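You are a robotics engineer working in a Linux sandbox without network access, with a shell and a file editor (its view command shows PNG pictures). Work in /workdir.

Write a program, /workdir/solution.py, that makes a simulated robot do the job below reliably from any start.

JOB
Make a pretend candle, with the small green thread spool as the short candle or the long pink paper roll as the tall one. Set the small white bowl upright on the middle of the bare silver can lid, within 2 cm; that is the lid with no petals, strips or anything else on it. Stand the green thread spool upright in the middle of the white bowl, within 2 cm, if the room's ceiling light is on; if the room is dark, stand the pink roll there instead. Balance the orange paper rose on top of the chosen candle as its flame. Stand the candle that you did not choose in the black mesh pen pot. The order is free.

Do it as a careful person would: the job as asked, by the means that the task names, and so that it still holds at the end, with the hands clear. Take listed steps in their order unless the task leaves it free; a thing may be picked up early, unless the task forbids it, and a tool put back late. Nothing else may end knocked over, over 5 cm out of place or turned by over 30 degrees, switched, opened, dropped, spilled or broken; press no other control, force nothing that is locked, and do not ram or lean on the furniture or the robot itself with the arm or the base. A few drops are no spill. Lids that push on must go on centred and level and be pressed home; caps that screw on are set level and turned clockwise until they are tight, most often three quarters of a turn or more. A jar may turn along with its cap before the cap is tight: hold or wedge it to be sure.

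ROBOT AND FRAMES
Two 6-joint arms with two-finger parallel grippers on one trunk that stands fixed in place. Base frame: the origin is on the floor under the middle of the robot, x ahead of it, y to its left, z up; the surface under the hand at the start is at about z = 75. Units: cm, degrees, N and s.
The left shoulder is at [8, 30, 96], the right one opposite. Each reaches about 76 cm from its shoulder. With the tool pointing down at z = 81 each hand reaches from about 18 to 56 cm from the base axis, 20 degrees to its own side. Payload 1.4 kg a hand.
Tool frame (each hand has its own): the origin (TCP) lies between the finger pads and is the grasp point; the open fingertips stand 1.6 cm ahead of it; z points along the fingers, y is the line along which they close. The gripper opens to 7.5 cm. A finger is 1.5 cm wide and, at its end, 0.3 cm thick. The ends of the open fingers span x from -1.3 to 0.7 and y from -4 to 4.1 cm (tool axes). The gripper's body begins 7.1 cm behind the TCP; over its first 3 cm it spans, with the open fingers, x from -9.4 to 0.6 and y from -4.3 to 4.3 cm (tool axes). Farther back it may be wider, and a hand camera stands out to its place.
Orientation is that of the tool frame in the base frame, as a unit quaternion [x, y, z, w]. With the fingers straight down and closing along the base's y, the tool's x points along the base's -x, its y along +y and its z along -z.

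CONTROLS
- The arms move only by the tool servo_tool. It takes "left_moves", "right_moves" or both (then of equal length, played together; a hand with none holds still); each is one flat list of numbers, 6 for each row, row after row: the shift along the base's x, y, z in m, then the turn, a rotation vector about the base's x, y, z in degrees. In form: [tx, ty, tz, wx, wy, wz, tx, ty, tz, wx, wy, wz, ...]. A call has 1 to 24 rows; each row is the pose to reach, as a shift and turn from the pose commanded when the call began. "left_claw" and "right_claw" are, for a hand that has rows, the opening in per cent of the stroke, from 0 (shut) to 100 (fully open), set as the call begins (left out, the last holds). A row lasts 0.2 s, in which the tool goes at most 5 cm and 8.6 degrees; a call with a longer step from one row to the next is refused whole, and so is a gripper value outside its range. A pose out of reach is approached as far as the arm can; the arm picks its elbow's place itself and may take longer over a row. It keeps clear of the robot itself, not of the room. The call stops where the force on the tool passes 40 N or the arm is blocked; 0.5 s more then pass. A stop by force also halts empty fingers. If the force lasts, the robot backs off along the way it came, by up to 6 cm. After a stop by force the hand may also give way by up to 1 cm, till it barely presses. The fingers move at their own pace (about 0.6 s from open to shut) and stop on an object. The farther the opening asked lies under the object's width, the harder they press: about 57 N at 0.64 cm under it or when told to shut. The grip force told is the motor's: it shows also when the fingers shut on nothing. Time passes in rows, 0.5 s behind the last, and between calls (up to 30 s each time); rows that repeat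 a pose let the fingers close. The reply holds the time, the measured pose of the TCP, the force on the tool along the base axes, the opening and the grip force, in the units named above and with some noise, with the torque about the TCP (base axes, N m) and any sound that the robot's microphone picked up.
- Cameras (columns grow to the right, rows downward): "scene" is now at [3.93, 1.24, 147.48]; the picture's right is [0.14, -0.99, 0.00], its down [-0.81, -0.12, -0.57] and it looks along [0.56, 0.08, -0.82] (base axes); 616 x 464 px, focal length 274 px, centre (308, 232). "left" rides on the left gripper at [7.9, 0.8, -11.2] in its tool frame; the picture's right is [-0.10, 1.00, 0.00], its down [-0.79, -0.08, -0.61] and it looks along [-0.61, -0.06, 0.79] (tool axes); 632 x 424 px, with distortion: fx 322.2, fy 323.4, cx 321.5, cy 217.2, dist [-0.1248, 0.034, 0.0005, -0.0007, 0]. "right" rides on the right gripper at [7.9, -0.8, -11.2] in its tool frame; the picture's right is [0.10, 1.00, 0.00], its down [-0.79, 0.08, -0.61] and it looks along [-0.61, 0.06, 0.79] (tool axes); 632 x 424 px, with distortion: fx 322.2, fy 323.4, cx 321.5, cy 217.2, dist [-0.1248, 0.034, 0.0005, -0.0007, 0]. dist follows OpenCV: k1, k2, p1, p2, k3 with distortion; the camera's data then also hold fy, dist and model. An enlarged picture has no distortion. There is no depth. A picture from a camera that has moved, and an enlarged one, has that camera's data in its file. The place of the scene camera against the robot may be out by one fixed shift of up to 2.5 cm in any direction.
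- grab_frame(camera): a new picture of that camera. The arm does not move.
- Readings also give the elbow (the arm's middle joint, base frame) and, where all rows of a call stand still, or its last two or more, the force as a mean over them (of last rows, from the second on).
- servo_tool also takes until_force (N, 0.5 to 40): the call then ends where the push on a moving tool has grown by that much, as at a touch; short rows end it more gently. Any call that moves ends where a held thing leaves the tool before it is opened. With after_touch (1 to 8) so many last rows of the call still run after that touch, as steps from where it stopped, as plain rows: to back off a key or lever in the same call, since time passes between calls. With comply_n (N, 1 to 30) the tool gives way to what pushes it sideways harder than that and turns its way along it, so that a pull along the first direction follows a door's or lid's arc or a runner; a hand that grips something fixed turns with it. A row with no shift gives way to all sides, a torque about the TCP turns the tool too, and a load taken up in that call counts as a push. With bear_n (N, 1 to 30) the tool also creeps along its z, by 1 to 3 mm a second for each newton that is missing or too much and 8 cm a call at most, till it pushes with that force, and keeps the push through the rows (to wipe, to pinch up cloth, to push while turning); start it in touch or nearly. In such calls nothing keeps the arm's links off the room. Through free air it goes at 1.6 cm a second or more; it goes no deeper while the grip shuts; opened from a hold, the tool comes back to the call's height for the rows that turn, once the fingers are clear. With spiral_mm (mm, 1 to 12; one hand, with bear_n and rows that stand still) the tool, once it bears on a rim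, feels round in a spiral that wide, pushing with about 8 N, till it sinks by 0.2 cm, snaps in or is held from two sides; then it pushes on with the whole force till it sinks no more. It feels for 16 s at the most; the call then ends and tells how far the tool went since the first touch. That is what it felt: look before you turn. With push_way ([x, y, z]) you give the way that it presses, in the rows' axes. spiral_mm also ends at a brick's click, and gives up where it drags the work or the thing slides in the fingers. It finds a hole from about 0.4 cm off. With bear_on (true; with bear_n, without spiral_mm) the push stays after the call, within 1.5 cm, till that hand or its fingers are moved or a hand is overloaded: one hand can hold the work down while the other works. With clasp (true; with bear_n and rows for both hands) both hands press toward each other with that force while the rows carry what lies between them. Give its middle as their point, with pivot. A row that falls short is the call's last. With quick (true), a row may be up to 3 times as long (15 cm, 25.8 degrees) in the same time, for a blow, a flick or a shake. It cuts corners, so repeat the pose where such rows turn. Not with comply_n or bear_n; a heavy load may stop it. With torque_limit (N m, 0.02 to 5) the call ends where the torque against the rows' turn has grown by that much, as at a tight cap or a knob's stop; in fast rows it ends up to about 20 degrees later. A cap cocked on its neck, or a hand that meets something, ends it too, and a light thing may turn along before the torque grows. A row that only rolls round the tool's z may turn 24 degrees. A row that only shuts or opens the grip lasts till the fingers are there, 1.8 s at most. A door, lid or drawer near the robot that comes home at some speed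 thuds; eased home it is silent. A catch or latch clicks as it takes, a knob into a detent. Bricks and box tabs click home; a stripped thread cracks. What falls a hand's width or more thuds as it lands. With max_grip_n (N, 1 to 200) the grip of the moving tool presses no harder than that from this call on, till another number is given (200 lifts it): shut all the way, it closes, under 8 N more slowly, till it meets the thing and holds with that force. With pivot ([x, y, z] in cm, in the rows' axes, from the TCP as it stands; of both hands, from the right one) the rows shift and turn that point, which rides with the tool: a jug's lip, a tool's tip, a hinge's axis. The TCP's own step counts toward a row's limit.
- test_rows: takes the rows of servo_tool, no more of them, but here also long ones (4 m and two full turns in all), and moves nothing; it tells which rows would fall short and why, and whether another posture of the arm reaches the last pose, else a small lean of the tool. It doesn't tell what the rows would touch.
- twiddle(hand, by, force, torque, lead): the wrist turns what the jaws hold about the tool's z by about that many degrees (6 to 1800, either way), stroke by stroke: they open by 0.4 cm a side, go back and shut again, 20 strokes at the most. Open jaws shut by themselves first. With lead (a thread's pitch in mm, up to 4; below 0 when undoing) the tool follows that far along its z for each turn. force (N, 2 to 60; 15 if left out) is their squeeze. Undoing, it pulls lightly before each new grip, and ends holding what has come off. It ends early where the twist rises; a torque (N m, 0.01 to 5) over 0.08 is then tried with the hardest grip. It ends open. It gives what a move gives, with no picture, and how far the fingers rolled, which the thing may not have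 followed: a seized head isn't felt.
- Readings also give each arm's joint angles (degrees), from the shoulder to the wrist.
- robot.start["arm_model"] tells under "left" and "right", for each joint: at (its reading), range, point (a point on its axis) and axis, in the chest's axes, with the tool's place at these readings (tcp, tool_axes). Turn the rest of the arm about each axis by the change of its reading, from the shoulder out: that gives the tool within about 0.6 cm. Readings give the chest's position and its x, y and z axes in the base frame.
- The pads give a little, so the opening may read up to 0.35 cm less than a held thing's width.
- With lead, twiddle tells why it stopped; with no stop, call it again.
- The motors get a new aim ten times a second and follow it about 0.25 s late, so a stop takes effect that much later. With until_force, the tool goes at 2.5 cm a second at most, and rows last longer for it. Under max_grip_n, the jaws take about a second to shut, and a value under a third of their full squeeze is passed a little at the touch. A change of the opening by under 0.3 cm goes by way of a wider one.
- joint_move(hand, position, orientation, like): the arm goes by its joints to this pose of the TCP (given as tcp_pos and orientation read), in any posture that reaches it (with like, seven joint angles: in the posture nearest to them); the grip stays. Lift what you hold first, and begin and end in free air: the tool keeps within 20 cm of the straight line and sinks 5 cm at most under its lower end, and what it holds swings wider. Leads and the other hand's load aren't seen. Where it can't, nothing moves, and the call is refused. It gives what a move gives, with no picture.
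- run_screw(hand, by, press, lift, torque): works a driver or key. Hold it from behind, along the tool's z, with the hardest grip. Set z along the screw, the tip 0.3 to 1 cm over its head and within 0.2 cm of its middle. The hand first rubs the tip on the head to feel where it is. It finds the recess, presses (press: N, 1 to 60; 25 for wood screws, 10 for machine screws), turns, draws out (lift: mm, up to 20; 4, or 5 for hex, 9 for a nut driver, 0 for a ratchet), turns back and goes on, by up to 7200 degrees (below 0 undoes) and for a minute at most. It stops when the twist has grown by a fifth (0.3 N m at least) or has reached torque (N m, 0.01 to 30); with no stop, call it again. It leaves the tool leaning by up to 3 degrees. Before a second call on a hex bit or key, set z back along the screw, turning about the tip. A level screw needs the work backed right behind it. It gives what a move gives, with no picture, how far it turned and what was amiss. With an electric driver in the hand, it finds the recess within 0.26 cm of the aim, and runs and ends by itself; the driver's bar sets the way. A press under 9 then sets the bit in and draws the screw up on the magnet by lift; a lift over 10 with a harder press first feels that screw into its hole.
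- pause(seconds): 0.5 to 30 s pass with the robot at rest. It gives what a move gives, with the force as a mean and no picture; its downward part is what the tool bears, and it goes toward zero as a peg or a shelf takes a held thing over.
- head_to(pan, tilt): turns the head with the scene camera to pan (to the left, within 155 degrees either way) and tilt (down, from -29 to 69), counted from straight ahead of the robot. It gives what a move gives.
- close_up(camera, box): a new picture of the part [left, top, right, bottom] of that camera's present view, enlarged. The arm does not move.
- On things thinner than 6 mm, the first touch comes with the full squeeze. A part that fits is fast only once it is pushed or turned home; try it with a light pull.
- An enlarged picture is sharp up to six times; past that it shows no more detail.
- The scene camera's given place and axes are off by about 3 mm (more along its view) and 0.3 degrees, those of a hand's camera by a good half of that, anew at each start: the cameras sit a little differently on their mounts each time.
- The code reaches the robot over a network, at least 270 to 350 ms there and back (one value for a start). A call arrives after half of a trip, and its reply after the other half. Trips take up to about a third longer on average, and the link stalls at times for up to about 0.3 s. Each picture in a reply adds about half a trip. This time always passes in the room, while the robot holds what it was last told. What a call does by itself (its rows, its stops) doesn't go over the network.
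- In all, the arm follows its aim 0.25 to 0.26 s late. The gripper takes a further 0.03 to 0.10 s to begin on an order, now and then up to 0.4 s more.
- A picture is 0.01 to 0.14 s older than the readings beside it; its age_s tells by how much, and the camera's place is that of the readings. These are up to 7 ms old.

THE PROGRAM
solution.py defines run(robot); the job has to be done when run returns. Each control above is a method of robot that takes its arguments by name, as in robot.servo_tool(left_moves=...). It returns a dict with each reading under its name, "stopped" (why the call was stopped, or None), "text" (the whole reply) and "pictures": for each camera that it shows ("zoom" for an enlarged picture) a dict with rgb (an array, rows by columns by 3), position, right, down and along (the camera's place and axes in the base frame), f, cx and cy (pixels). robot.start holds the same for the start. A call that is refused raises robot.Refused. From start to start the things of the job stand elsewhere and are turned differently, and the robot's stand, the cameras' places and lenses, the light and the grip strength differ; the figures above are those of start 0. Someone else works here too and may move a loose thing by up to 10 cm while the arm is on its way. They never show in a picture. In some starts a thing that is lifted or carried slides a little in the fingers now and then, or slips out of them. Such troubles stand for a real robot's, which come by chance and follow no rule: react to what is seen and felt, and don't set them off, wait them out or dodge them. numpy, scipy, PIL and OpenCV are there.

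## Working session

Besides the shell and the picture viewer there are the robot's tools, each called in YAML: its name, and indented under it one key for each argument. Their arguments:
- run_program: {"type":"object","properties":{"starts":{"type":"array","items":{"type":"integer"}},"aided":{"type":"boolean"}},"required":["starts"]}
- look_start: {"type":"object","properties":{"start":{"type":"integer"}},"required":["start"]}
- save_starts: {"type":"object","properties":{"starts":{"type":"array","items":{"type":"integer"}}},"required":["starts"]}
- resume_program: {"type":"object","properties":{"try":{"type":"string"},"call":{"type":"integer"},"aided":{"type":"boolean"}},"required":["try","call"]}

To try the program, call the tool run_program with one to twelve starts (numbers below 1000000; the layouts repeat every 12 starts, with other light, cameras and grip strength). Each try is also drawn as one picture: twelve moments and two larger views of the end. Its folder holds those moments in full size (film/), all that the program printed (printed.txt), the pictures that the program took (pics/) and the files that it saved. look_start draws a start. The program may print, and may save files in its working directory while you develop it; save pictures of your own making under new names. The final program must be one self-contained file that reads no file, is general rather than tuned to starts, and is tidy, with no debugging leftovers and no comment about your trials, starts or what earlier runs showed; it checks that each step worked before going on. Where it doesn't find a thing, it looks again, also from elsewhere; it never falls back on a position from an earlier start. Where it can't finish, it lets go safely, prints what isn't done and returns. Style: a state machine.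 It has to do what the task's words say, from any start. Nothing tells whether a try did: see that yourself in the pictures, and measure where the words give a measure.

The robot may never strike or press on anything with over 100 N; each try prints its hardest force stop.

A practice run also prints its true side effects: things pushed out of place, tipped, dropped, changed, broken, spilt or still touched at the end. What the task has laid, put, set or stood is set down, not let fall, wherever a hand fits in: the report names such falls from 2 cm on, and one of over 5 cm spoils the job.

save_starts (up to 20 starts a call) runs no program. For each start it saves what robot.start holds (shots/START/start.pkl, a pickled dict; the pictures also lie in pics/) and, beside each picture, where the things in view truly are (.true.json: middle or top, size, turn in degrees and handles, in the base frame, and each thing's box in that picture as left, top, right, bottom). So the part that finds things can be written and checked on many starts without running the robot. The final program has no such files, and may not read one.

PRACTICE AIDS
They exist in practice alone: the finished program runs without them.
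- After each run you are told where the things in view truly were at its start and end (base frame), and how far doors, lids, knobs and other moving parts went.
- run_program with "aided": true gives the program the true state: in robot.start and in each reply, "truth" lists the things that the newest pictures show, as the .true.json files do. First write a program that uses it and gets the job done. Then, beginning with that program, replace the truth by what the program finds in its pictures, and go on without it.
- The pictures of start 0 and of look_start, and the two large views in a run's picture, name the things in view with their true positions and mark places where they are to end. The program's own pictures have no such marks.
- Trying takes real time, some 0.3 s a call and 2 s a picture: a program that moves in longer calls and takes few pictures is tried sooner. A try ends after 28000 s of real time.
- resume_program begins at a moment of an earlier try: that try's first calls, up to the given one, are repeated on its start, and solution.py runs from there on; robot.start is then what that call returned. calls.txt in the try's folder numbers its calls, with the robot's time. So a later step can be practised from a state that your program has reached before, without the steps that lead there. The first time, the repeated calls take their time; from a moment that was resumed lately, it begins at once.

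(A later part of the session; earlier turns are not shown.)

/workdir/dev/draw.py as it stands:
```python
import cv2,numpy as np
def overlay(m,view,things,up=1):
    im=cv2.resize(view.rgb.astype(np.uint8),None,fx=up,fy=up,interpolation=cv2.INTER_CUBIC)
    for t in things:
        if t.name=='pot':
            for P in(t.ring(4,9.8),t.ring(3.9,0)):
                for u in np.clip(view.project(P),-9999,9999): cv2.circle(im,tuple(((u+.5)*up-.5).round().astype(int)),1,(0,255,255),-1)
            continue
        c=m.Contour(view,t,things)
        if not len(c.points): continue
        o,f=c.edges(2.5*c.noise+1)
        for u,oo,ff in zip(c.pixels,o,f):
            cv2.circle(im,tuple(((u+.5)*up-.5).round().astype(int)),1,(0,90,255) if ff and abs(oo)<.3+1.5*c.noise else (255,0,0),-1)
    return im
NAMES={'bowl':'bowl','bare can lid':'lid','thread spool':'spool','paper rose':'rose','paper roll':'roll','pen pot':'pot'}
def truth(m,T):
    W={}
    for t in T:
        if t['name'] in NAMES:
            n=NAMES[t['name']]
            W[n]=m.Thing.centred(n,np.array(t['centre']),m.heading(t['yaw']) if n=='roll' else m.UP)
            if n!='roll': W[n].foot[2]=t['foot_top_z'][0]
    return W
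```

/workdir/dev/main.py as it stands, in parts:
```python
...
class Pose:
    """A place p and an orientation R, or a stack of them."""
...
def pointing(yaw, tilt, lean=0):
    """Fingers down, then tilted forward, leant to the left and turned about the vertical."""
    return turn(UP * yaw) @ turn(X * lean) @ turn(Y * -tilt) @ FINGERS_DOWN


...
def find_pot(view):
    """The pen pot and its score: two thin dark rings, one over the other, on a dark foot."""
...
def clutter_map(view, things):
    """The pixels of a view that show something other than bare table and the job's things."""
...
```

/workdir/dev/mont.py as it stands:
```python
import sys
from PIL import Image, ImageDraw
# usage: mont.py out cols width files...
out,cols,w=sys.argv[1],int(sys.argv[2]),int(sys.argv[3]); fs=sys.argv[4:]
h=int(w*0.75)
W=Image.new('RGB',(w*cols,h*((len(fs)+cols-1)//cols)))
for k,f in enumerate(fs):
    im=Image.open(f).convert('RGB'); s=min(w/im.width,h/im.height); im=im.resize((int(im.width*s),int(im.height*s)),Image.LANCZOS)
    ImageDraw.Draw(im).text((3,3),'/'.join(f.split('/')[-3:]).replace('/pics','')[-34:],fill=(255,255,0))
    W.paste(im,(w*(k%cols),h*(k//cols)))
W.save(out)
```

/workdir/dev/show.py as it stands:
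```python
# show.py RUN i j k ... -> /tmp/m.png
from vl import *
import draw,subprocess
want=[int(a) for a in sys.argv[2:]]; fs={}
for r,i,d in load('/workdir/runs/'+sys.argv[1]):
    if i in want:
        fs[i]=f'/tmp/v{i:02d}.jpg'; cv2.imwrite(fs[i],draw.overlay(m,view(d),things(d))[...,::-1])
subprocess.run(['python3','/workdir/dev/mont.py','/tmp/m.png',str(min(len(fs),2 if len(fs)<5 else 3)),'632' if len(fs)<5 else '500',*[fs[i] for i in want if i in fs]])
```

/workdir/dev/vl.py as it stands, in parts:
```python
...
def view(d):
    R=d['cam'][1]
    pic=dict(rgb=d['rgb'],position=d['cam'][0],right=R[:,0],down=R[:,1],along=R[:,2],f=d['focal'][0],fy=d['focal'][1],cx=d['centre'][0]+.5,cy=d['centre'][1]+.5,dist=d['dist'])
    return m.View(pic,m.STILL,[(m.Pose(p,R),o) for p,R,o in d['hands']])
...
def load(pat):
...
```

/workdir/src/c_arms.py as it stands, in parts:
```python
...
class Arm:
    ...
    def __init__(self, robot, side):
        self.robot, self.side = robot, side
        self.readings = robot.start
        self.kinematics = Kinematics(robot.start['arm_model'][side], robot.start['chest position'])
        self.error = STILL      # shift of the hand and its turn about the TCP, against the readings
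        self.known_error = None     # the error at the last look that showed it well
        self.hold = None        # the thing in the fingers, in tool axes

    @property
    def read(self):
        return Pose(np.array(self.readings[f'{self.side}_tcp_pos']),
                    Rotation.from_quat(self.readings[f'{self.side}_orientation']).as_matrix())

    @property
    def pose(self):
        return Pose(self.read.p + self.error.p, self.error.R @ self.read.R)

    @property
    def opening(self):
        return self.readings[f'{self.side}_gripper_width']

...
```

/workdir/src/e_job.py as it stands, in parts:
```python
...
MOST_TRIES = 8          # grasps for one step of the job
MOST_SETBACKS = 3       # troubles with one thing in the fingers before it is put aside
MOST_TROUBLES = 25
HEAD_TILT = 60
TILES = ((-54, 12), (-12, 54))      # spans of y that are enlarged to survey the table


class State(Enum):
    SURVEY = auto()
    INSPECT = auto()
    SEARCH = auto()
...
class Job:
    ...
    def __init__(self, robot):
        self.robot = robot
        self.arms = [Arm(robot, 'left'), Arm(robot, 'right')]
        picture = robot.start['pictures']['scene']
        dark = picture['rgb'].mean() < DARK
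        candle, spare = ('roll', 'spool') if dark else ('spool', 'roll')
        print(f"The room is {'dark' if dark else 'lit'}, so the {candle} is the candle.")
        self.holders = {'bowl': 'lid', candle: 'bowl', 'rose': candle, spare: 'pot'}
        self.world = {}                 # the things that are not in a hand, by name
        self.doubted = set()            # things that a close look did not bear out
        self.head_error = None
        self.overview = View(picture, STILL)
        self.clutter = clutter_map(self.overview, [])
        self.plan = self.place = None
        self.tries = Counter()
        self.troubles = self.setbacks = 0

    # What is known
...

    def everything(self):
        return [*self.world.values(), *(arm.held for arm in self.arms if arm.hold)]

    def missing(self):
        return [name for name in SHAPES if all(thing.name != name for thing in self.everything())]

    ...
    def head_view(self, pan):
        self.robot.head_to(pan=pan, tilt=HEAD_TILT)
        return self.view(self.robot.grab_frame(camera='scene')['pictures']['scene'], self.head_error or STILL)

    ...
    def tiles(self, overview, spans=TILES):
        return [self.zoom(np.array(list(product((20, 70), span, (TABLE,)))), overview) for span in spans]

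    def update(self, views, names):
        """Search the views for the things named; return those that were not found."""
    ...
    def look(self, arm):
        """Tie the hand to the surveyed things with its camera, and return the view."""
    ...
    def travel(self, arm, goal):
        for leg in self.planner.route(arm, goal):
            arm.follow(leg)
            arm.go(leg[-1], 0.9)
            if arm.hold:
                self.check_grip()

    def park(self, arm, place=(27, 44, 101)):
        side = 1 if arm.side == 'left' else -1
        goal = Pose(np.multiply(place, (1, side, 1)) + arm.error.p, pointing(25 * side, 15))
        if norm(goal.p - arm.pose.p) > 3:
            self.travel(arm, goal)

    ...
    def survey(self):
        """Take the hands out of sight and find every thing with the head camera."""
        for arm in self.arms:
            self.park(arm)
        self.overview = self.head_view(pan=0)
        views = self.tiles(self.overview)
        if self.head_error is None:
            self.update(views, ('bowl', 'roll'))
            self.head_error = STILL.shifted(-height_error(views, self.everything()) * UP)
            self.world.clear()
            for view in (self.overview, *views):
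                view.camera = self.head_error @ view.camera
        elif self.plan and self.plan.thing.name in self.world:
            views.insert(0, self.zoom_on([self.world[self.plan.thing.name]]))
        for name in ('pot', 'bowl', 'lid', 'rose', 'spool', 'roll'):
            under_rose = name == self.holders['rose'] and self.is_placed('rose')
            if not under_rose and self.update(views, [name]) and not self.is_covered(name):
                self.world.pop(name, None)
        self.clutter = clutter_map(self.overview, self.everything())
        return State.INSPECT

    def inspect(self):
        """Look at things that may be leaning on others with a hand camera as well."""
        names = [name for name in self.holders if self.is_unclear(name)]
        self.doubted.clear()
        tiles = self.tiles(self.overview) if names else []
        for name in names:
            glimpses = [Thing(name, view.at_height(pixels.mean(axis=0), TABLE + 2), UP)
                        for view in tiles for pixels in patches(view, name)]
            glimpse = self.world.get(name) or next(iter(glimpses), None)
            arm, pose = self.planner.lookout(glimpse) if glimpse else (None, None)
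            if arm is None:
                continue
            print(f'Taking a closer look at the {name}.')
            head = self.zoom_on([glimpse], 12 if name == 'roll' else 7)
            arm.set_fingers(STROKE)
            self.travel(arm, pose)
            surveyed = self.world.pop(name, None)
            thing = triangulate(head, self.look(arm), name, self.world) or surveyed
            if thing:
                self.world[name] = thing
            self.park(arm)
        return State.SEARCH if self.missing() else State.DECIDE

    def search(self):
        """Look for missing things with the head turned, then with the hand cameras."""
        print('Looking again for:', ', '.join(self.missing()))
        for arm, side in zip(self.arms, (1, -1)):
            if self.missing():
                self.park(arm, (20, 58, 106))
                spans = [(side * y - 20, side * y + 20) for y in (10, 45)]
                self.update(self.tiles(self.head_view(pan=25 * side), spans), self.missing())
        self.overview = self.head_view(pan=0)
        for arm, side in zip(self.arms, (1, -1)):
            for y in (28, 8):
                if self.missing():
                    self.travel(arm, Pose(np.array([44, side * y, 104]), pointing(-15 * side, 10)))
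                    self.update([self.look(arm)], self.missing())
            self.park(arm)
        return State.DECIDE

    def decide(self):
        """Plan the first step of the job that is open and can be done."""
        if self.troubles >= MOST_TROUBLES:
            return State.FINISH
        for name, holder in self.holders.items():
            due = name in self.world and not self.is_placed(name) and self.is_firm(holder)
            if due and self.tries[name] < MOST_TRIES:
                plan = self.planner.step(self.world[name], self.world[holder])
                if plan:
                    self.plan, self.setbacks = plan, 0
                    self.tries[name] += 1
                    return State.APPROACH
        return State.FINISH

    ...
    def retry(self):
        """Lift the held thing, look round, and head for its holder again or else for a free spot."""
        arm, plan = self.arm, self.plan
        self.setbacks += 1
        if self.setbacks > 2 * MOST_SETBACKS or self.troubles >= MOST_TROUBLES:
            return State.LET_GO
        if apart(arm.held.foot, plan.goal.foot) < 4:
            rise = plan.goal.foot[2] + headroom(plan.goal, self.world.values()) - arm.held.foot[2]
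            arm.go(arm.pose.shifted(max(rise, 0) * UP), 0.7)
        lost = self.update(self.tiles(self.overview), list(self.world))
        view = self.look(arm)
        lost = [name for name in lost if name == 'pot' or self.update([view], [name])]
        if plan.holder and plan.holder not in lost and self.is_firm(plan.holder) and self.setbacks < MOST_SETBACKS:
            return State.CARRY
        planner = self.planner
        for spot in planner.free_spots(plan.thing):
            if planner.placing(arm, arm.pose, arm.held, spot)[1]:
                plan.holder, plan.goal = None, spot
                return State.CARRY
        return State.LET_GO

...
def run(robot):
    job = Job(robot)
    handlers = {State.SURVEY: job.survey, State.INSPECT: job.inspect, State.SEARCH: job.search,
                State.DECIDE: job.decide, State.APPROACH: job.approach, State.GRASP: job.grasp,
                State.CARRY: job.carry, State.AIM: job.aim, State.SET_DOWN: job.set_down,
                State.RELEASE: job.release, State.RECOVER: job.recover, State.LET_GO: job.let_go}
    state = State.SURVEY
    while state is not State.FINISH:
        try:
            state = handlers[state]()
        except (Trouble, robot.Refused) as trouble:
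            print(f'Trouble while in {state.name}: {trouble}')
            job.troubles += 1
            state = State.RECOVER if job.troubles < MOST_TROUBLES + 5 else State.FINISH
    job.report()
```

```bash
cd /workdir; python3 - <<'E'
p='src/e_job.py'; s=open(p).read()
def rep(a,b,n=1):
    global s
    assert s.count(a)>=1,a
    s=s.replace(a,b)
rep('''        self.tries = Counter()
        self.troubles = self.setbacks = 0
''','''        self.tries = Counter()          # by thing
        self.troubles = Counter()       # by state
        self.setbacks = 0
''')
rep('''    def everything(self):''','''    @property
    def trouble_count(self):
        return sum(self.troubles.values())

    def everything(self):''')
rep('''        if self.troubles >= MOST_TROUBLES:
            return State.FINISH''','''        if self.trouble_count >= MOST_TROUBLES:
            return State.FINISH''')
rep('or self.troubles >= MOST_TROUBLES:','or self.trouble_count >= MOST_TROUBLES:')
rep('''            job.troubles += 1
            state = State.RECOVER if job.troubles < MOST_TROUBLES + 5 else State.FINISH''','''            job.troubles[state] += 1
            state = State.RECOVER if job.trouble_count < MOST_TROUBLES + 5 else State.FINISH''')
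rep('''        self.clutter = clutter_map(self.overview, self.everything())
        return State.INSPECT
''','''        self.clutter = clutter_map(self.overview, self.everything())
        return State.INSPECT if self.troubles[State.INSPECT] < MOST_SETBACKS else State.DECIDE
''')
rep('''        return State.SEARCH if self.missing() else State.DECIDE''','''        return State.SEARCH if self.missing() and self.troubles[State.SEARCH] < MOST_SETBACKS else State.DECIDE''')
rep('''    def park(self, arm, place=(27, 44, 101)):
        side = 1 if arm.side == 'left' else -1
        goal = Pose(np.multiply(place, (1, side, 1)) + arm.error.p, pointing(25 * side, 15))
''','''    def park(self, arm, post=PARKED):
        x, y, z, yaw = post
        goal = Pose(np.array([x, arm.sign * y, z]) + arm.error.p, pointing(arm.sign * yaw, 15))
''')
rep('''        for arm, side in zip(self.arms, (1, -1)):
            if self.missing():
                self.park(arm, (20, 58, 106))
                spans = [(side * y - 20, side * y + 20) for y in (10, 45)]
                self.update(self.tiles(self.head_view(pan=25 * side), spans), self.missing())
        self.overview = self.head_view(pan=0)
        for arm, side in zip(self.arms, (1, -1)):
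            for y in (28, 8):
                if self.missing():
                    self.travel(arm, Pose(np.array([44, side * y, 104]), pointing(-15 * side, 10)))
                    self.update([self.look(arm)], self.missing())
''','''        for arm in self.arms:
            if self.missing():
                self.park(arm, FAR_ASIDE)
                spans = [(arm.sign * y - 20, arm.sign * y + 20) for y in (10, 45)]
                self.update(self.tiles(self.head_view(pan=25 * arm.sign), spans), self.missing())
        self.overview = self.head_view(pan=0)
        for arm in self.arms:
            for post in LOOKOUTS:
                if self.missing():
                    self.park(arm, post)
                    self.update([self.look(arm)], self.missing())
''')
rep('''TILES = ((-54, 12), (-12, 54))      # spans of y that are enlarged to survey the table
''','''TILES = ((-54, 12), (-12, 54))      # spans of y that are enlarged to survey the table
# Posts of the left hand in free air, mirrored for the right: x, y, z and turn to the left.
PARKED = (27, 44, 101, 25)
FAR_ASIDE = (22, 55, 101, 60)
LOOKOUTS = ((38, 28, 101, -15), (38, 8, 101, -25))
''')
rep("MOST_SETBACKS = 3       # troubles with one thing in the fingers before it is put aside","MOST_SETBACKS = 3       # troubles with one carry or one kind of look before it is given up")
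open(p,'w').write(s)
p='src/c_arms.py'; s=open(p).read()
rep('''        self.robot, self.side = robot, side
''','''        self.robot, self.side = robot, side
        self.sign = 1 if side == 'left' else -1
''')
open(p,'w').write(s)
E
sh dev/build.sh dev; python3 -c "import solution" && cat dev/sum.py; rm -f dev.txt views.pkl; ls
```

```text
import sys,glob,pickle,numpy as np,re
for d in sorted(glob.glob('/workdir/runs/'+sys.argv[1]+'_start*'),key=lambda d:int(d.split('start')[1])):
    try: T=pickle.load(open(d+'/truth.pkl','rb'))
    except Exception as e: print(d,e); continue
    t=open(d+'/dev.txt').read(); s=d.split('/')[-1]
    if T:
        c={n:np.array(T[n]['centre']) for n in T}; f=lambda a,b:'%.1f'%np.linalg.norm((c[a]-c[b])[:2])
        s+=f" bowl {f('bowl','lid')} spool {f('spool','bowl')} rose {f('rose','spool')} z{c['rose'][2]} t{T['rose']['tilt']} roll {f('roll','pot')} t{T['roll']['tilt']}"
    print(s,'touch',[(a[0],b.split()[-1]) for a,b in re.findall(r'touch (\w+) \[(.*?)\s*\]',t)],'troubles',t.count('TROUBLE'),t.splitlines()[-1] if 'MAXRSS' in t else '')
dev
pics
runs
shots
solution.py
src
src_v1
src_v2
start0
```

run_program:
  starts: [17009,26,27,28,30,31,32,33]
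  aided: true

```text
start 17009: the program ran to its end; ended at 330 s after 201 calls; force stops 0; side effects: none; picture: runs/016_start17009/film.png
truly, at the start (base frame, cm): bowl middle [39.5, 27.9, 76.9], turned -24.0 degrees; bare can lid middle [48.3, 7.7, 75.1], turned 164.0 degrees; thread spool middle [27.4, 22.7, 77.1], turned 7.0 degrees; bead bowl top [39.5, 27.9, 75.7], turned -24.0 degrees; paper rose middle [50.8, -7.8, 76.2], turned 101.0 degrees; paper roll middle [35.8, -16.5, 76.1], turned 99.0 degrees; pen pot middle [45.4, -21.9, 79.9], turned 62.0 degrees; water bowl middle [39.0, 56.0, 77.8], turned -90.0 degrees; paper sheet middle [67.0, -27.0, 75.1]; glue gun middle [72.1, 40.4, 83.8], turned 10.0 degrees; battery pack middle [70.0, 40.0, 76.1], turned 10.0 degrees; sponge middle [57.5, 60.0, 76.6]; paper scrap middle [72.4, 15.0, 79.0]; paper sheet middle [68.3, -9.9, 75.0]; wiping cloth middle [74.9, 20.3, 75.1]; can lid with two petals middle [76.0, -16.9, 79.1], turned -90.0 degrees
truly, at the end (base frame, cm): bowl middle [48.6, 7.8, 77.0], turned -41.0 degrees; bare can lid middle [48.3, 7.7, 75.1], turned 164.0 degrees; thread spool middle [48.8, 7.8, 78.0], turned -13.0 degrees; bead bowl top [48.6, 7.8, 75.9], turned -41.0 degrees; paper rose middle [48.7, 7.7, 81.3], turned 103.0 degrees; paper roll middle [45.6, -22.0, 85.6], turned 65.0 degrees; pen pot middle [45.4, -21.9, 79.9], turned 62.0 degrees; water bowl middle [39.0, 56.0, 77.8], turned -90.0 degrees; sponge middle [57.5, 60.0, 76.6]
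truly, parts that move: hot glue stick slides from 0 (shut) to 44 (open) mm: 0 at the start, 0 to 0 on the way, 0 at the end; glue gun switch slides from 0 (shut) to 12 (open) mm: 0 at the start, 0 to 0 on the way, 0 at the end
The room is lit, so the spool is the candle.
Moving the bowl to the lid with the left hand.
Moving the spool to the bowl with the right hand.
Moving the rose to the spool with the right hand.
Moving the roll to the pot with the right hand.
The candle is made and the spare one stands in the pen pot.

start 26: the program ran to its end; ended at 297 s after 183 calls; force stops 0; side effects: none; picture: runs/016_start26/film.png
truly, at the start (base frame, cm): bowl middle [54.5, 8.5, 76.9], turned 9.0 degrees; bare can lid middle [49.1, -4.3, 75.1], turned 26.0 degrees; thread spool middle [44.6, 15.0, 77.1], turned -62.0 degrees; bead bowl top [54.5, 8.5, 75.7], turned 9.0 degrees; paper rose middle [48.5, -19.8, 76.2], turned -83.0 degrees; paper roll middle [32.2, -6.0, 76.1], turned 80.0 degrees; pen pot middle [45.2, -37.1, 79.9], turned 23.0 degrees; water bowl middle [44.0, 51.0, 77.8], turned -90.0 degrees; hot glue stick middle [68.1, 33.8, 88.4], slid to 0.0 (shut 0.0, open 4.4); paper sheet middle [72.0, -32.0, 75.1]; glue gun middle [77.1, 35.4, 83.8], turned 10.0 degrees; sponge middle [62.5, 55.0, 76.6]; battery pack middle [75.0, 35.0, 76.1], turned 10.0 degrees; paper sheet middle [73.3, -14.9, 75.0]; can lid with two petals middle [81.0, -21.9, 79.1], turned -90.0 degrees; paper scrap middle [77.4, 10.0, 79.0]
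truly, at the end (base frame, cm): bowl middle [49.3, -4.8, 77.0], turned -24.0 degrees; bare can lid middle [49.1, -4.3, 75.1], turned 26.0 degrees; thread spool middle [49.3, -4.9, 78.0], turned -72.0 degrees; bead bowl top [49.3, -4.8, 75.9], turned -24.0 degrees; paper rose middle [49.3, -4.9, 81.3], turned -63.0 degrees; paper roll middle [45.0, -36.5, 85.6], turned 12.0 degrees; pen pot middle [45.2, -37.1, 79.9], turned 23.0 degrees; water bowl middle [44.0, 51.0, 77.8], turned -90.0 degrees
truly, parts that move: hot glue stick slides from 0 (shut) to 44 (open) mm: 0 at the start, 0 to 0 on the way, 0 at the end; glue gun switch slides from 0 (shut) to 12 (open) mm: 0 at the start, 0 to 0 on the way, 0 at the end
The room is lit, so the spool is the candle.
Moving the bowl to the lid with the left hand.
Moving the spool to the bowl with the left hand.
Moving the rose to the spool with the right hand.
Moving the roll to the pot with the right hand.
The candle is made and the spare one stands in the pen pot.

start 27: the program ran to its end; ended at 317 s after 186 calls; force stops 0; side effects: none; picture: runs/016_start27/film.png
truly, at the start (base frame, cm): bowl middle [43.0, 25.5, 76.9], turned -94.0 degrees; bare can lid middle [43.6, 12.1, 75.1], turned -13.0 degrees; thread spool middle [33.9, 25.5, 77.1], turned 137.0 degrees; bead bowl top [43.0, 25.5, 75.7], turned -94.0 degrees; paper rose middle [47.1, -10.2, 76.2], turned 17.0 degrees; paper roll middle [35.0, -6.0, 76.1], turned -90.0 degrees; pen pot middle [50.7, -22.6, 79.9], turned 107.0 degrees; water bowl middle [39.0, 56.0, 77.8], turned -90.0 degrees; paper sheet middle [67.0, -27.0, 75.1]; glue gun middle [72.1, 40.4, 83.8], turned 10.0 degrees; battery pack middle [70.0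, 40.0, 76.1], turned 10.0 degrees; sponge middle [57.5, 60.0, 76.6]; paper scrap middle [72.4, 15.0, 79.0]; paper sheet middle [68.3, -9.9, 75.0]; wiping cloth middle [74.9, 20.3, 75.1]; paper scrap middle [74.2, 12.5, 79.0]
truly, at the end (base frame, cm): bowl middle [43.6, 12.0, 77.0], turned -106.0 degrees; bare can lid middle [43.6, 12.1, 75.1], turned -13.0 degrees; thread spool middle [44.0, 11.8, 78.0], turned 123.0 degrees; bead bowl top [43.6, 12.0, 75.9], turned -106.0 degrees; paper rose middle [43.9, 11.8, 81.3], turned 47.0 degrees; paper roll middle [50.3, -22.0, 85.6], turned 77.0 degrees; pen pot middle [50.7, -22.6, 79.9], turned 107.0 degrees; water bowl middle [39.0, 56.0, 77.8], turned -90.0 degrees; sponge middle [57.5, 60.0, 76.6]
truly, parts that move: hot glue stick slides from 0 (shut) to 44 (open) mm: 0 at the start, 0 to 0 on the way, 0 at the end; glue gun switch slides from 0 (shut) to 12 (open) mm: 0 at the start, 0 to 0 on the way, 0 at the end
The room is lit, so the spool is the candle.
Moving the bowl to the lid with the left hand.
Moving the spool to the bowl with the left hand.
Trouble while in APPROACH: the spool is not where it was
Taking a closer look at the spool.
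Moving the spool to the bowl with the left hand.
Moving the rose to the spool with the left hand.
Moving the roll to the pot with the right hand.
The candle is made and the spare one stands in the pen pot.

start 28: the program ran to its end; ended at 324 s after 196 calls; force stops 0; side effects: none; picture: runs/016_start28/film.png
truly, at the start (base frame, cm): bowl middle [44.4, 28.9, 76.9], turned 146.0 degrees; bare can lid middle [47.4, 14.2, 75.1], turned 102.0 degrees; thread spool middle [28.4, 11.4, 77.1], turned 156.0 degrees; bead bowl top [44.4, 28.9, 75.7], turned 146.0 degrees; paper rose middle [48.1, -3.8, 76.2], turned -116.0 degrees; paper roll middle [32.8, -5.7, 76.1], turned 33.0 degrees; pen pot middle [43.1, -23.0, 79.9], turned 17.0 degrees; water bowl middle [39.0, 56.0, 77.8], turned -90.0 degrees; glue gun switch middle [67.0, 39.5, 90.7], slid to 0.0 (shut 0.0, open 1.2); paper sheet middle [67.0, -27.0, 75.1]; glue gun middle [72.1, 40.4, 83.8], turned 10.0 degrees; battery pack middle [70.0, 40.0, 76.1], turned 10.0 degrees; sponge middle [57.5, 60.0, 76.6]; paper scrap middle [72.4, 15.0, 79.0]; paper sheet middle [68.3, -9.9, 75.0]; wiping cloth middle [74.9, 20.3, 75.1]
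truly, at the end (base frame, cm): bowl middle [47.7, 14.2, 77.0], turned 145.0 degrees; bare can lid middle [47.4, 14.2, 75.1], turned 102.0 degrees; thread spool middle [48.2, 14.0, 78.0], turned -153.0 degrees; bead bowl top [47.7, 14.2, 75.9], turned 145.0 degrees; paper rose middle [48.3, 14.1, 81.3], turned -106.0 degrees; paper roll middle [43.1, -23.0, 85.6], turned 27.0 degrees; pen pot middle [43.1, -23.0, 79.9], turned 17.0 degrees; water bowl middle [39.0, 56.0, 77.8], turned -90.0 degrees; sponge middle [57.5, 60.0, 76.6]
truly, parts that move: glue gun switch slides from 0 (shut) to 12 (open) mm: 0 at the start, 0 to 0 on the way, 0 at the end; hot glue stick slides from 0 (shut) to 44 (open) mm: 0 at the start, 0 to 0 on the way, 0 at the end; glue gun trigger slides from 0 (shut) to 10 (open) mm: -0 at the start, -0 to -0 on the way, -0 at the end
The room is lit, so the spool is the candle.
Moving the bowl to the lid with the left hand.
Moving the spool to the bowl with the left hand.
Moving the rose to the spool with the left hand.
Moving the roll to the pot with the right hand.
The candle is made and the spare one stands in the pen pot.

start 30: the program ran to its end; ended at 443 s after 250 calls; force stops 0; side effects: none; picture: runs/016_start30/film.png
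truly, at the start (base frame, cm): bowl middle [44.0, 26.0, 76.9], turned 133.0 degrees; bare can lid middle [43.9, 11.0, 75.1], turned -98.0 degrees; thread spool middle [30.9, 21.5, 77.1], turned 153.0 degrees; bead bowl top [44.0, 26.0, 75.7], turned 133.0 degrees; paper rose middle [35.8, -20.9, 76.2], turned 117.0 degrees; paper roll middle [27.5, -4.3, 76.1], turned -45.0 degrees; pen pot middle [32.7, -29.9, 79.9], turned 2.0 degrees; water bowl middle [34.0, 51.0, 77.8], turned -90.0 degrees; glue gun middle [67.1, 35.4, 83.8], turned 10.0 degrees; paper sheet middle [62.0, -32.0, 75.1]; battery pack middle [65.0, 35.0, 76.1], turned 10.0 degrees; sponge middle [52.5, 55.0, 76.6]; paper sheet middle [63.3, -14.9, 75.0]; can lid with two petals middle [71.0, -21.9, 79.1], turned -90.0 degrees; ruler middle [73.5, -30.4, 79.1], turned -121.0 degrees; paper scrap middle [67.4, 10.0, 79.0]
truly, at the end (base frame, cm): bowl middle [44.8, 11.4, 77.0], turned 99.0 degrees; bare can lid middle [43.9, 11.0, 75.1], turned -98.0 degrees; thread spool middle [45.0, 11.5, 78.0], turned 113.0 degrees; bead bowl top [44.8, 11.4, 75.9], turned 99.0 degrees; paper rose middle [45.0, 11.8, 81.3], turned -151.0 degrees; paper roll middle [32.8, -29.6, 85.6], turned -42.0 degrees; pen pot middle [32.7, -29.9, 79.9], turned 2.0 degrees; water bowl middle [34.0, 51.0, 77.8], turned -90.0 degrees; hot glue stick middle [58.1, 33.8, 88.4], slid to 0.0 (shut 0.0, open 4.4); sponge middle [52.5, 55.0, 76.6]; glue gun middle [67.1, 35.4, 83.8], turned 10.0 degrees
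truly, parts that move: hot glue stick slides from 0 (shut) to 44 (open) mm: 0 at the start, 0 to 0 on the way, 0 at the end; glue gun switch slides from 0 (shut) to 12 (open) mm: 0 at the start, 0 to 0 on the way, 0 at the end; glue gun trigger slides from 0 (shut) to 10 (open) mm: -0 at the start, -0 to -0 on the way, -0 at the end
The room is lit, so the spool is the candle.
Moving the bowl to the lid with the left hand.
Moving the spool to the bowl with the right hand.
Moving the rose to the spool with the left hand.
Moving the roll to the pot with the left hand.
Trouble while in AIM: the pot is not where it was
Moving the roll to the pot with the left hand.
The candle is made and the spare one stands in the pen pot.

start 31: the program ran to its end; ended at 301 s after 178 calls; force stops 0; side effects: none; picture: runs/016_start31/film.png
truly, at the start (base frame, cm): bowl middle [51.2, 8.4, 76.9], turned 164.0 degrees; bare can lid middle [35.0, -3.2, 75.1], turned 97.0 degrees; thread spool middle [38.9, 10.3, 77.1], turned -50.0 degrees; bead bowl top [51.2, 8.4, 75.7], turned 164.0 degrees; paper rose middle [45.6, -7.3, 76.2], turned -64.0 degrees; paper roll middle [34.6, -23.0, 76.1], turned -162.0 degrees; pen pot middle [44.3, -41.2, 79.9], turned -160.0 degrees; water bowl middle [39.0, 51.0, 77.8], turned -90.0 degrees; paper sheet middle [67.0, -32.0, 75.1]; glue gun middle [72.1, 35.4, 83.8], turned 10.0 degrees; sponge middle [57.5, 55.0, 76.6]; battery pack middle [70.0, 35.0, 76.1], turned 10.0 degrees; paper sheet middle [68.3, -14.9, 75.0]; can lid with two petals middle [76.0, -21.9, 79.1], turned -90.0 degrees; paper scrap middle [72.4, 10.0, 79.0]; ruler middle [78.5, -30.4, 79.1], turned -121.0 degrees
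truly, at the end (base frame, cm): bowl middle [35.2, -3.2, 77.0], turned 142.0 degrees; bare can lid middle [35.0, -3.2, 75.1], turned 97.0 degrees; thread spool middle [35.3, -3.3, 78.0], turned -60.0 degrees; bead bowl top [35.2, -3.2, 75.9], turned 142.0 degrees; paper rose middle [35.3, -3.4, 81.3], turned -63.0 degrees; paper roll middle [41.8, -41.4, 85.3], turned -7.0 degrees; pen pot middle [44.3, -41.2, 79.9], turned -160.0 degrees; water bowl middle [39.0, 51.0, 77.8], turned -90.0 degrees; sponge middle [57.5, 55.0, 76.6]
truly, parts that move: hot glue stick slides from 0 (shut) to 44 (open) mm: 0 at the start, 0 to 0 on the way, 0 at the end
The room is lit, so the spool is the candle.
Moving the bowl to the lid with the left hand.
Moving the spool to the bowl with the left hand.
Moving the rose to the spool with the left hand.
Moving the roll to the pot with the right hand.
The candle is made and the spare one stands in the pen pot.

start 32: the program ran to its end; ended at 358 s after 212 calls; force stops 0; side effects: none; picture: runs/016_start32/film.png
truly, at the start (base frame, cm): bowl middle [50.6, 22.5, 76.9], turned 2.0 degrees; bare can lid middle [36.3, 2.6, 75.1], turned -80.0 degrees; thread spool middle [41.6, 21.3, 77.1], turned -76.0 degrees; bead bowl top [50.6, 22.5, 75.7], turned 2.0 degrees; paper rose middle [50.9, -11.5, 76.2], turned 70.0 degrees; paper roll middle [32.3, -22.3, 76.1], turned 114.0 degrees; pen pot middle [46.0, -33.0, 79.9], turned 144.0 degrees; hot glue stick middle [63.1, 33.8, 88.4], slid to 0.0 (shut 0.0, open 4.4); water bowl middle [39.0, 51.0, 77.8], turned -90.0 degrees; glue gun middle [72.1, 35.4, 83.8], turned 10.0 degrees; paper sheet middle [67.0, -32.0, 75.1]; sponge middle [57.5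, 55.0, 76.6]; battery pack middle [70.0, 35.0, 76.1], turned 10.0 degrees; paper sheet middle [68.3, -14.9, 75.0]; can lid with two petals middle [76.0, -21.9, 79.1], turned -90.0 degrees; paper scrap middle [72.4, 10.0, 79.0]
truly, at the end (base frame, cm): bowl middle [37.1, 2.2, 77.0], turned -50.0 degrees; bare can lid middle [36.3, 2.6, 75.1], turned -80.0 degrees; thread spool middle [37.4, 2.1, 78.0], turned -96.0 degrees; bead bowl top [37.1, 2.2, 75.9], turned -50.0 degrees; paper rose middle [37.5, 2.2, 81.3], turned 61.0 degrees; paper roll middle [45.9, -32.8, 85.6], turned 112.0 degrees; pen pot middle [46.0, -33.0, 79.9], turned 144.0 degrees; water bowl middle [39.0, 51.0, 77.8], turned -90.0 degrees; hot glue stick middle [63.1, 33.8, 88.4], slid to 0.0 (shut 0.0, open 4.4); sponge middle [57.5, 55.0, 76.6]
truly, parts that move: hot glue stick slides from 0 (shut) to 44 (open) mm: 0 at the start, 0 to 0 on the way, 0 at the end; glue gun switch slides from 0 (shut) to 12 (open) mm: 0 at the start, 0 to 0 on the way, 0 at the end
The room is lit, so the spool is the candle.
Moving the bowl to the lid with the left hand.
Moving the spool to the bowl with the left hand.
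Trouble while in APPROACH: the spool is not where it was
Taking a closer look at the spool.
Moving the spool to the bowl with the left hand.
Moving the rose to the spool with the right hand.
Moving the roll to the pot with the right hand.
The candle is made and the spare one stands in the pen pot.

start 33: the program ran to its end; ended at 308 s after 187 calls; force stops 0; side effects: none; picture: runs/016_start33/film.png
truly, at the start (base frame, cm): bowl middle [46.5, 16.2, 76.9], turned -21.0 degrees; bare can lid middle [35.6, 1.4, 75.1], turned 127.0 degrees; thread spool middle [26.5, 16.8, 77.1], turned -121.0 degrees; bead bowl top [46.5, 16.2, 75.7], turned -21.0 degrees; paper rose middle [49.3, -5.5, 76.2], turned 56.0 degrees; paper roll middle [36.7, -25.6, 76.1], turned -47.0 degrees; pen pot middle [45.1, -43.1, 79.9], turned -116.0 degrees; water bowl middle [39.0, 51.0, 77.8], turned -90.0 degrees; paper sheet middle [67.0, -32.0, 75.1]; glue gun middle [72.1, 35.4, 83.8], turned 10.0 degrees; sponge middle [57.5, 55.0, 76.6]; battery pack middle [70.0, 35.0, 76.1], turned 10.0 degrees; paper sheet middle [68.3, -14.9, 75.0]; can lid with two petals middle [76.0, -21.9, 79.1], turned -90.0 degrees; paper scrap middle [72.4, 10.0, 79.0]; ruler middle [78.5, -30.4, 79.1], turned -121.0 degrees
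truly, at the end (base frame, cm): bowl middle [36.0, 0.9, 77.0], turned -94.0 degrees; bare can lid middle [35.5, 1.5, 75.1], turned 127.0 degrees; bead bowl top [36.0, 0.9, 75.9], turned -94.0 degrees; paper rose middle [36.3, 1.0, 81.3], turned 63.0 degrees; paper roll middle [45.5, -43.2, 85.6], turned -20.0 degrees; pen pot middle [45.1, -43.1, 79.9], turned -115.0 degrees; water bowl middle [39.0, 51.0, 77.8], turned -90.0 degrees; sponge middle [57.5, 55.0, 76.6]
truly, parts that move: hot glue stick slides from 0 (shut) to 44 (open) mm: 0 at the start, 0 to 0 on the way, 0 at the end; glue gun switch slides from 0 (shut) to 12 (open) mm: 0 at the start, 0 to 0 on the way, 0 at the end
The room is lit, so the spool is the candle.
Moving the bowl to the lid with the left hand.
Moving the spool to the bowl with the right hand.
Moving the rose to the spool with the right hand.
Moving the roll to the pot with the right hand.
The candle is made and the spare one stands in the pen pot.
```

```bash
cd /workdir; python3 dev/sum.py 016; for s in 27 32 30; do echo == $s; grep -v '^    #' runs/016_start$s/dev.txt | grep -B6 -A12 TROUBLE | cut -c1-230; done; grep -v '^    #' runs/016_start17009/dev.txt | head -10 | cut -c1-200
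```

```text
016_start26 bowl 0.5 spool 0.1 rose 0.0 z81.3 t0 roll 0.6 t90 touch [('T', '-0.01'), ('T', '0.02'), ('T', '0.17'), ('T', '-0.93')] troubles 0 MAXRSS MB 204 cpu 51
016_start27 bowl 0.1 spool 0.4 rose 0.1 z81.3 t0 roll 0.7 t90 touch [('F', '-0.07'), ('T', '0.02'), ('F', '-0.11'), ('T', '-0.82')] troubles 1 MAXRSS MB 204 cpu 64
016_start28 bowl 0.3 spool 0.5 rose 0.1 z81.3 t0 roll 0.0 t90 touch [('T', '0.04'), ('T', '0.02'), ('T', '0.05'), ('T', '-0.15')] troubles 0 MAXRSS MB 207 cpu 52
016_start30 bowl 1.0 spool 0.2 rose 0.3 z81.3 t0 roll 0.3 t90 touch [('T', '0.06'), ('F', '-0.05'), ('F', '-0.1'), ('F', '-0.34'), ('T', '-0.51')] troubles 1 MAXRSS MB 205 cpu 63
016_start31 bowl 0.2 spool 0.1 rose 0.1 z81.3 t0 roll 2.5 t112 touch [('F', '-0.1'), ('F', '-0.09'), ('F', '-0.09'), ('T', '1.33')] troubles 0 MAXRSS MB 203 cpu 59
016_start32 bowl 0.9 spool 0.3 rose 0.1 z81.3 t0 roll 0.2 t90 touch [('T', '0.02'), ('T', '-0.06'), ('T', '0.02'), ('T', '-0.34')] troubles 1 MAXRSS MB 203 cpu 67
016_start33 bowl 0.8 spool 0.5 rose 0.2 z81.3 t0 roll 0.4 t90 touch [('T', '0.47'), ('T', '0.06'), ('F', '-0.15'), ('T', '0.03')] troubles 0 MAXRSS MB 203 cpu 48
016_start17009 bowl 0.3 spool 0.2 rose 0.1 z81.3 t0 roll 0.2 t90 touch [('T', '0.2'), ('F', '-0.06'), ('T', '0.43'), ('T', '-0.25')] troubles 0 MAXRSS MB 207 cpu 49
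== 27
INSPECT #41 t=67.9
DECIDE #41 t=67.9
  plan spool bowl left [44.71 10.93 78.  ] [0. 0. 1.] pick [35.14 24.47 78.1 ] [ 0.38 -0.32 -0.87]
APPROACH #41 t=67.9
  look 12 err [ 1.06 -0.84  0.05] [0.3 1.  0.5] {'lid': 0.94, 'spool': 0.0, 'roll': 1.0, 'bowl': 1.0}
  confirm False spool[-5.36 -4.33  0.05]t0/0 
  TROUBLE approach the spool is not where it was
RECOVER #47 t=84.5
SURVEY #48 t=88.7
  world 13 missing [] pot[ 0.8  -1.15  0.  ]t0/0 lid[ 1.16 -1.09  0.  ]t0/0 rose[ 1.07 -1.28  0.  ]t0/0 spool[ 1.28 -1.11  0.05]t0/0 roll[ 1.07 -1.12  0.  ]t90/0 bowl[ 1.18 -1.17  0.  ]t0/0
INSPECT #55 t=95.3
  look 17 err [ 1.18 -0.93 -0.21] [-0.5  1.   0.4] {'lid': 0.86, 'rose': 1.0, 'roll': 1.0, 'bowl': 1.0}
  triangulate 18 ('spool[ 1.23 -1.13  0.05]t0/0', array([41.73, 27.67, 77.15]), array([-0.,  0.,  1.])) {'name': 'thread spool', 'centre': [40.5, 28.8, 77.1], 'size': [2.8, 2.8, 4.3], 'yaw': 133.0, 'tilt': 0, 'foot_top_z': [75.0, 
DECIDE #62 t=117.8
  plan spool bowl left [44.68 10.93 78.  ] [0. 0. 1.] pick [41.73 27.67 78.1 ] [ 0.49 -0.09 -0.87]
APPROACH #62 t=117.8
  look 20 err [ 1.16 -0.99 -0.04] [0.  0.4 0.1] {'lid': 0.82, 'rose': 0.85, 'bowl': 1.0, 'spool': 0.94}
  confirm True spool[ 1.22 -1.12  0.05]t0/0 
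  look 21 err [ 1.2  -1.04 -0.  ] [ 0.1  0.6 -0. ] {'lid': 0.9, 'rose': 0.76, 'bowl': 1.0, 'spool': 0.94}
== 32
INSPECT #49 t=80.7
DECIDE #49 t=80.7
  plan spool bowl left [35.8   1.88 78.  ] [0. 0. 1.] pick [40.39 20.98 78.1 ] [ 0.49 -0.09 -0.87]
APPROACH #49 t=80.7
  look 12 err [-1.38  1.47 -1.72] [2.  3.5 1.4] {'lid': 0.14, 'rose': 0.0, 'spool': 0.02, 'bowl': 0.21}
  confirm False spool[-1.21 -0.32  0.05]t0/0 
  TROUBLE approach the spool is not where it was
RECOVER #55 t=96.1
SURVEY #57 t=101.0
  world 13 missing [] pot[-1.25 -0.25  0.  ]t0/0 lid[-1.13 -0.29  0.  ]t0/0 rose[-1.19 -0.29  0.  ]t0/0 spool[-1.21 -0.31  0.05]t0/0 roll[-1.04 -0.38  0.  ]t90/0 bowl[-1.2  -0.31 -0.  ]t0/0
INSPECT #64 t=107.7
  look 17 err [-1.58 -0.13 -1.21] [-1.9  4.4  0.3] {'lid': 0.77, 'rose': 1.0, 'roll': 1.0, 'bowl': 1.0}
  triangulate 18 ('spool[-1.28 -0.33  0.05]t0/0', array([40.32, 20.97, 77.15]), array([-0.,  0.,  1.])) {'name': 'thread spool', 'centre': [41.6, 21.3, 77.1], 'size': [2.8, 2.8, 4.3], 'yaw': -76.0, 'tilt': 0, 'foot_top_z': [75.0, 
DECIDE #73 t=134.1
  plan spool bowl left [35.8   1.89 78.  ] [0. 0. 1.] pick [40.32 20.97 78.1 ] [ 0.49 -0.09 -0.87]
APPROACH #73 t=134.1
  look 20 err [-1.52 -0.05 -1.05] [-1.7  4.1  0.5] {'lid': 0.71, 'rose': 0.98, 'bowl': 1.0, 'spool': 0.97}
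  confirm True spool[-1.27 -0.34  0.05]t0/0 
  look 21 err [-1.51 -0.09 -0.98] [-1.5  3.7  0.4] {'lid': 0.85, 'rose': 1.0, 'bowl': 1.0, 'spool': 0.94}
== 30
  load [4.57 0.04 0.66] [1. 0. 0.] roll[-1.2   0.76  0.06]t90/1 1.0
CARRY #149 t=266.6
AIM #155 t=280.7
  confirm True pot[-1.2   1.15  0.  ]t0/0 roll[-1.22  0.91 -0.15]t2/92
  lost ['pot']
  confirm False pot[-1.2   1.15  0.  ]t0/0 roll[-0.96  1.03 -0.07]t1/90
  TROUBLE aim the pot is not where it was
RECOVER #161 t=286.5
  lost ['pot', 'bowl', 'spool', 'rose']
  look 38 err [-1.02  0.72 -0.65] [ 0.6 -3.1 -1.6] {'roll': 0.07}
  lost ['bowl']
  lost ['spool']
  lost ['rose']
  world 39 missing [] pot[-1.2   1.15  0.  ]t0/0 lid[-1.09  0.85 -0.  ]t0/0 bowl[-1.1  0.7 -0. ]t0/0 spool[-1.13  0.74 -0.  ]t0/0 rose[-1.15  0.69  0.05]t0/0
CARRY #167 t=291.1
AIM #171 t=308.4
  look 43 err [-1.02  0.72 -0.65] [ 0.6 -3.1 -1.6] {'roll': 0.3}
  load [ 4.47 -0.05  1.21] [-1.    0.   -0.05] roll[-0.83  0.69 -0.61]t89/2 1.0
  look 44 err [-1.02  0.72 -0.65] [ 0.6 -3.1 -1.6] {'roll': 1.0}
SURVEY #0 t=0
  world 0 missing [] pot[0.6  1.15 0.  ]t0/0 bowl[ 1.12  1.11 -0.05]t0/0 lid[ 1.02  1.17 -0.  ]t0/0 rose[0.87 1.1  0.  ]t0/0 spool[1.17 1.13 0.05]t0/0 roll[1.03 1.19 0.  ]t90/0
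INSPECT #6 t=9.8
DECIDE #6 t=9.8
  plan bowl lid left [49.32  8.87 77.  ] [0. 0. 1.] pick [39.05 24.68 78.1 ] [ 0.25  0.18 -0.95]
APPROACH #6 t=9.8
  look 2 err [1.15 1.16 0.13] [ 1.2 -2.7  0.8] {'bowl': 1.0, 'lid': 1.0, 'rose': 1.0}
  confirm True bowl[ 1.13  1.11 -0.05]t0/0 
  look 3 err [1.16 1.15 0.18] [ 1.2 -2.2  0.4] {'bowl': 0.97, 'rose': 1.0}
  confirm True bowl[ 1.13  1.11 -0.05]t0/0 
```

```bash
cd /workdir; grep -v '^    #' runs/016_start32/dev.txt | sed -n 6,27p | cut -c1-200; cd dev; python3 show.py 016_start32 3 6 7 8; cp /tmp/m.png /tmp/m1.png; grep -v '^    #' ../runs/016_start30/dev.txt | grep -B12 -A30 TROUBLE | cut -c1-200 | grep -n 'look\|world\|touch\|plan'; python3 - <<'E'
from vl import *
for r,i,d in load('/workdir/runs/016_start30'):
    if d['tag']=='pot': print(i, m.find_pot(view(d))[1])
E
```

```text
APPROACH #6 t=9.8
  look 2 err [-1.62  0.38 -0.89] [-1.   4.6  1.2] {'bowl': 1.0, 'lid': 0.92, 'spool': 0.93}
  confirm True bowl[-1.27 -0.29 -0.05]t0/0 
  look 3 err [-1.56  0.49 -1.04] [-1.   4.5  0.9] {'bowl': 0.9, 'lid': 0.88, 'spool': 0.91}
  confirm True bowl[-1.22 -0.31 -0.05]t0/0 
GRASP #15 t=34.0
  look 5 err [-1.59  0.41 -1.14] [-1.2  4.3  0.7] {'lid': 0.81, 'rose': 1.0, 'spool': 0.89, 'bowl': 0.17}
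  load [0.56 3.82 2.43] [-0.3   0.29 -0.91] bowl[-1.67 -0.44  0.15]t3/3 1.0
CARRY #20 t=41.0
AIM #23 t=48.3
  look 6 err [-1.03  1.59 -1.52] [1.2 4.1 0.7] {'lid': 1.0, 'rose': 0.65, 'bowl': 1.0}
  load [0.58 3.85 2.42] [-0.3  0.3 -0.9] bowl[-1.51 -0.08  0.07]t1/2 1.0
  confirm True lid[-1.19 -0.32  0.  ]t0/0 
  look 7 err [-1.02  1.6  -1.53] [1.3 3.9 0.5] {'lid': 0.85, 'rose': 0.94, 'bowl': 1.0}
  load [0.57 3.84 2.45] [-0.3   0.31 -0.9 ] bowl[-1.52 -0.11  0.05]t0/1 1.0
  confirm True lid[-1.2  -0.32  0.  ]t0/0 
SET_DOWN #28 t=53.1
  touch True [ 0.18 -0.22  0.02]
RELEASE #36 t=62.8
  look 8 err [-1.38  1.47 -1.72] [2.  3.5 1.4] {'lid': 0.73, 'rose': 0.98, 'roll': 1.0, 'bowl': 1.0}
  confirm True bowl[-1.57 -0.28 -0.  ]t0/0 
SURVEY #40 t=68.2
1:  look 32 err [-1.06  0.68 -0.67] [ 0.6 -3.1 -1.5] {'roll': 1.0}
3:  look 33 err [-1.02  0.72 -0.65] [ 0.6 -3.1 -1.6] {'roll': 1.0}
6:  look 35 err [-1.02  0.72 -0.65] [ 0.6 -3.1 -1.6] {'roll': 0.93}
16:  look 38 err [-1.02  0.72 -0.65] [ 0.6 -3.1 -1.6] {'roll': 0.07}
20:  world 39 missing [] pot[-1.2   1.15  0.  ]t0/0 lid[-1.09  0.85 -0.  ]t0/0 bowl[-1.1  0.7 -0. ]t0/0 spool[-1.13  0.74 -0.  ]t0/0 rose[-1.15  0.69  0.05]t0/0
23:  look 43 err [-1.02  0.72 -0.65] [ 0.6 -3.1 -1.6] {'roll': 0.3}
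25:  look 44 err [-1.02  0.72 -0.65] [ 0.6 -3.1 -1.6] {'roll': 1.0}
28:  touch False [-0.03  0.07 -0.34]
30:  look 45 err [-0.69  0.77 -0.67] [ 2.3  0.5 -0.9] {'lid': 1.0, 'roll': 1.0}
33:  world 46 missing [] pot[-1.45  0.9   0.  ]t0/0 lid[-1.04  0.81 -0.  ]t0/0 bowl[-1.11  0.7  -0.  ]t0/0 spool[-1.13  0.74 -0.  ]t0/0 rose[-1.09  0.61  0.05]t0/0 roll[-1.13  0.76  0.  ]t90/0
36:  plan roll pot left [ 31.25 -29.    85.6 ] [0. 0. 1.] pick [39.04 -5.95 77.1 ] [-0.09 -0.15 -0.98]
38:  look 49 err [-0.63  0.96 -0.78] [ 2.6  0.4 -1.3] {'lid': 1.0, 'roll': 1.0}
40:  look 50 err [-0.72  1.1  -0.82] [ 2.7  0.4 -1.3] {'roll': 1.0}
43:  look 52 err [-0.72  1.1  -0.82] [ 2.7  0.4 -1.3] {'roll': 0.57}
36 0.16601678729057312
37 0.14402787387371063
53 0.22868987917900085
54 0.20168271660804749
```

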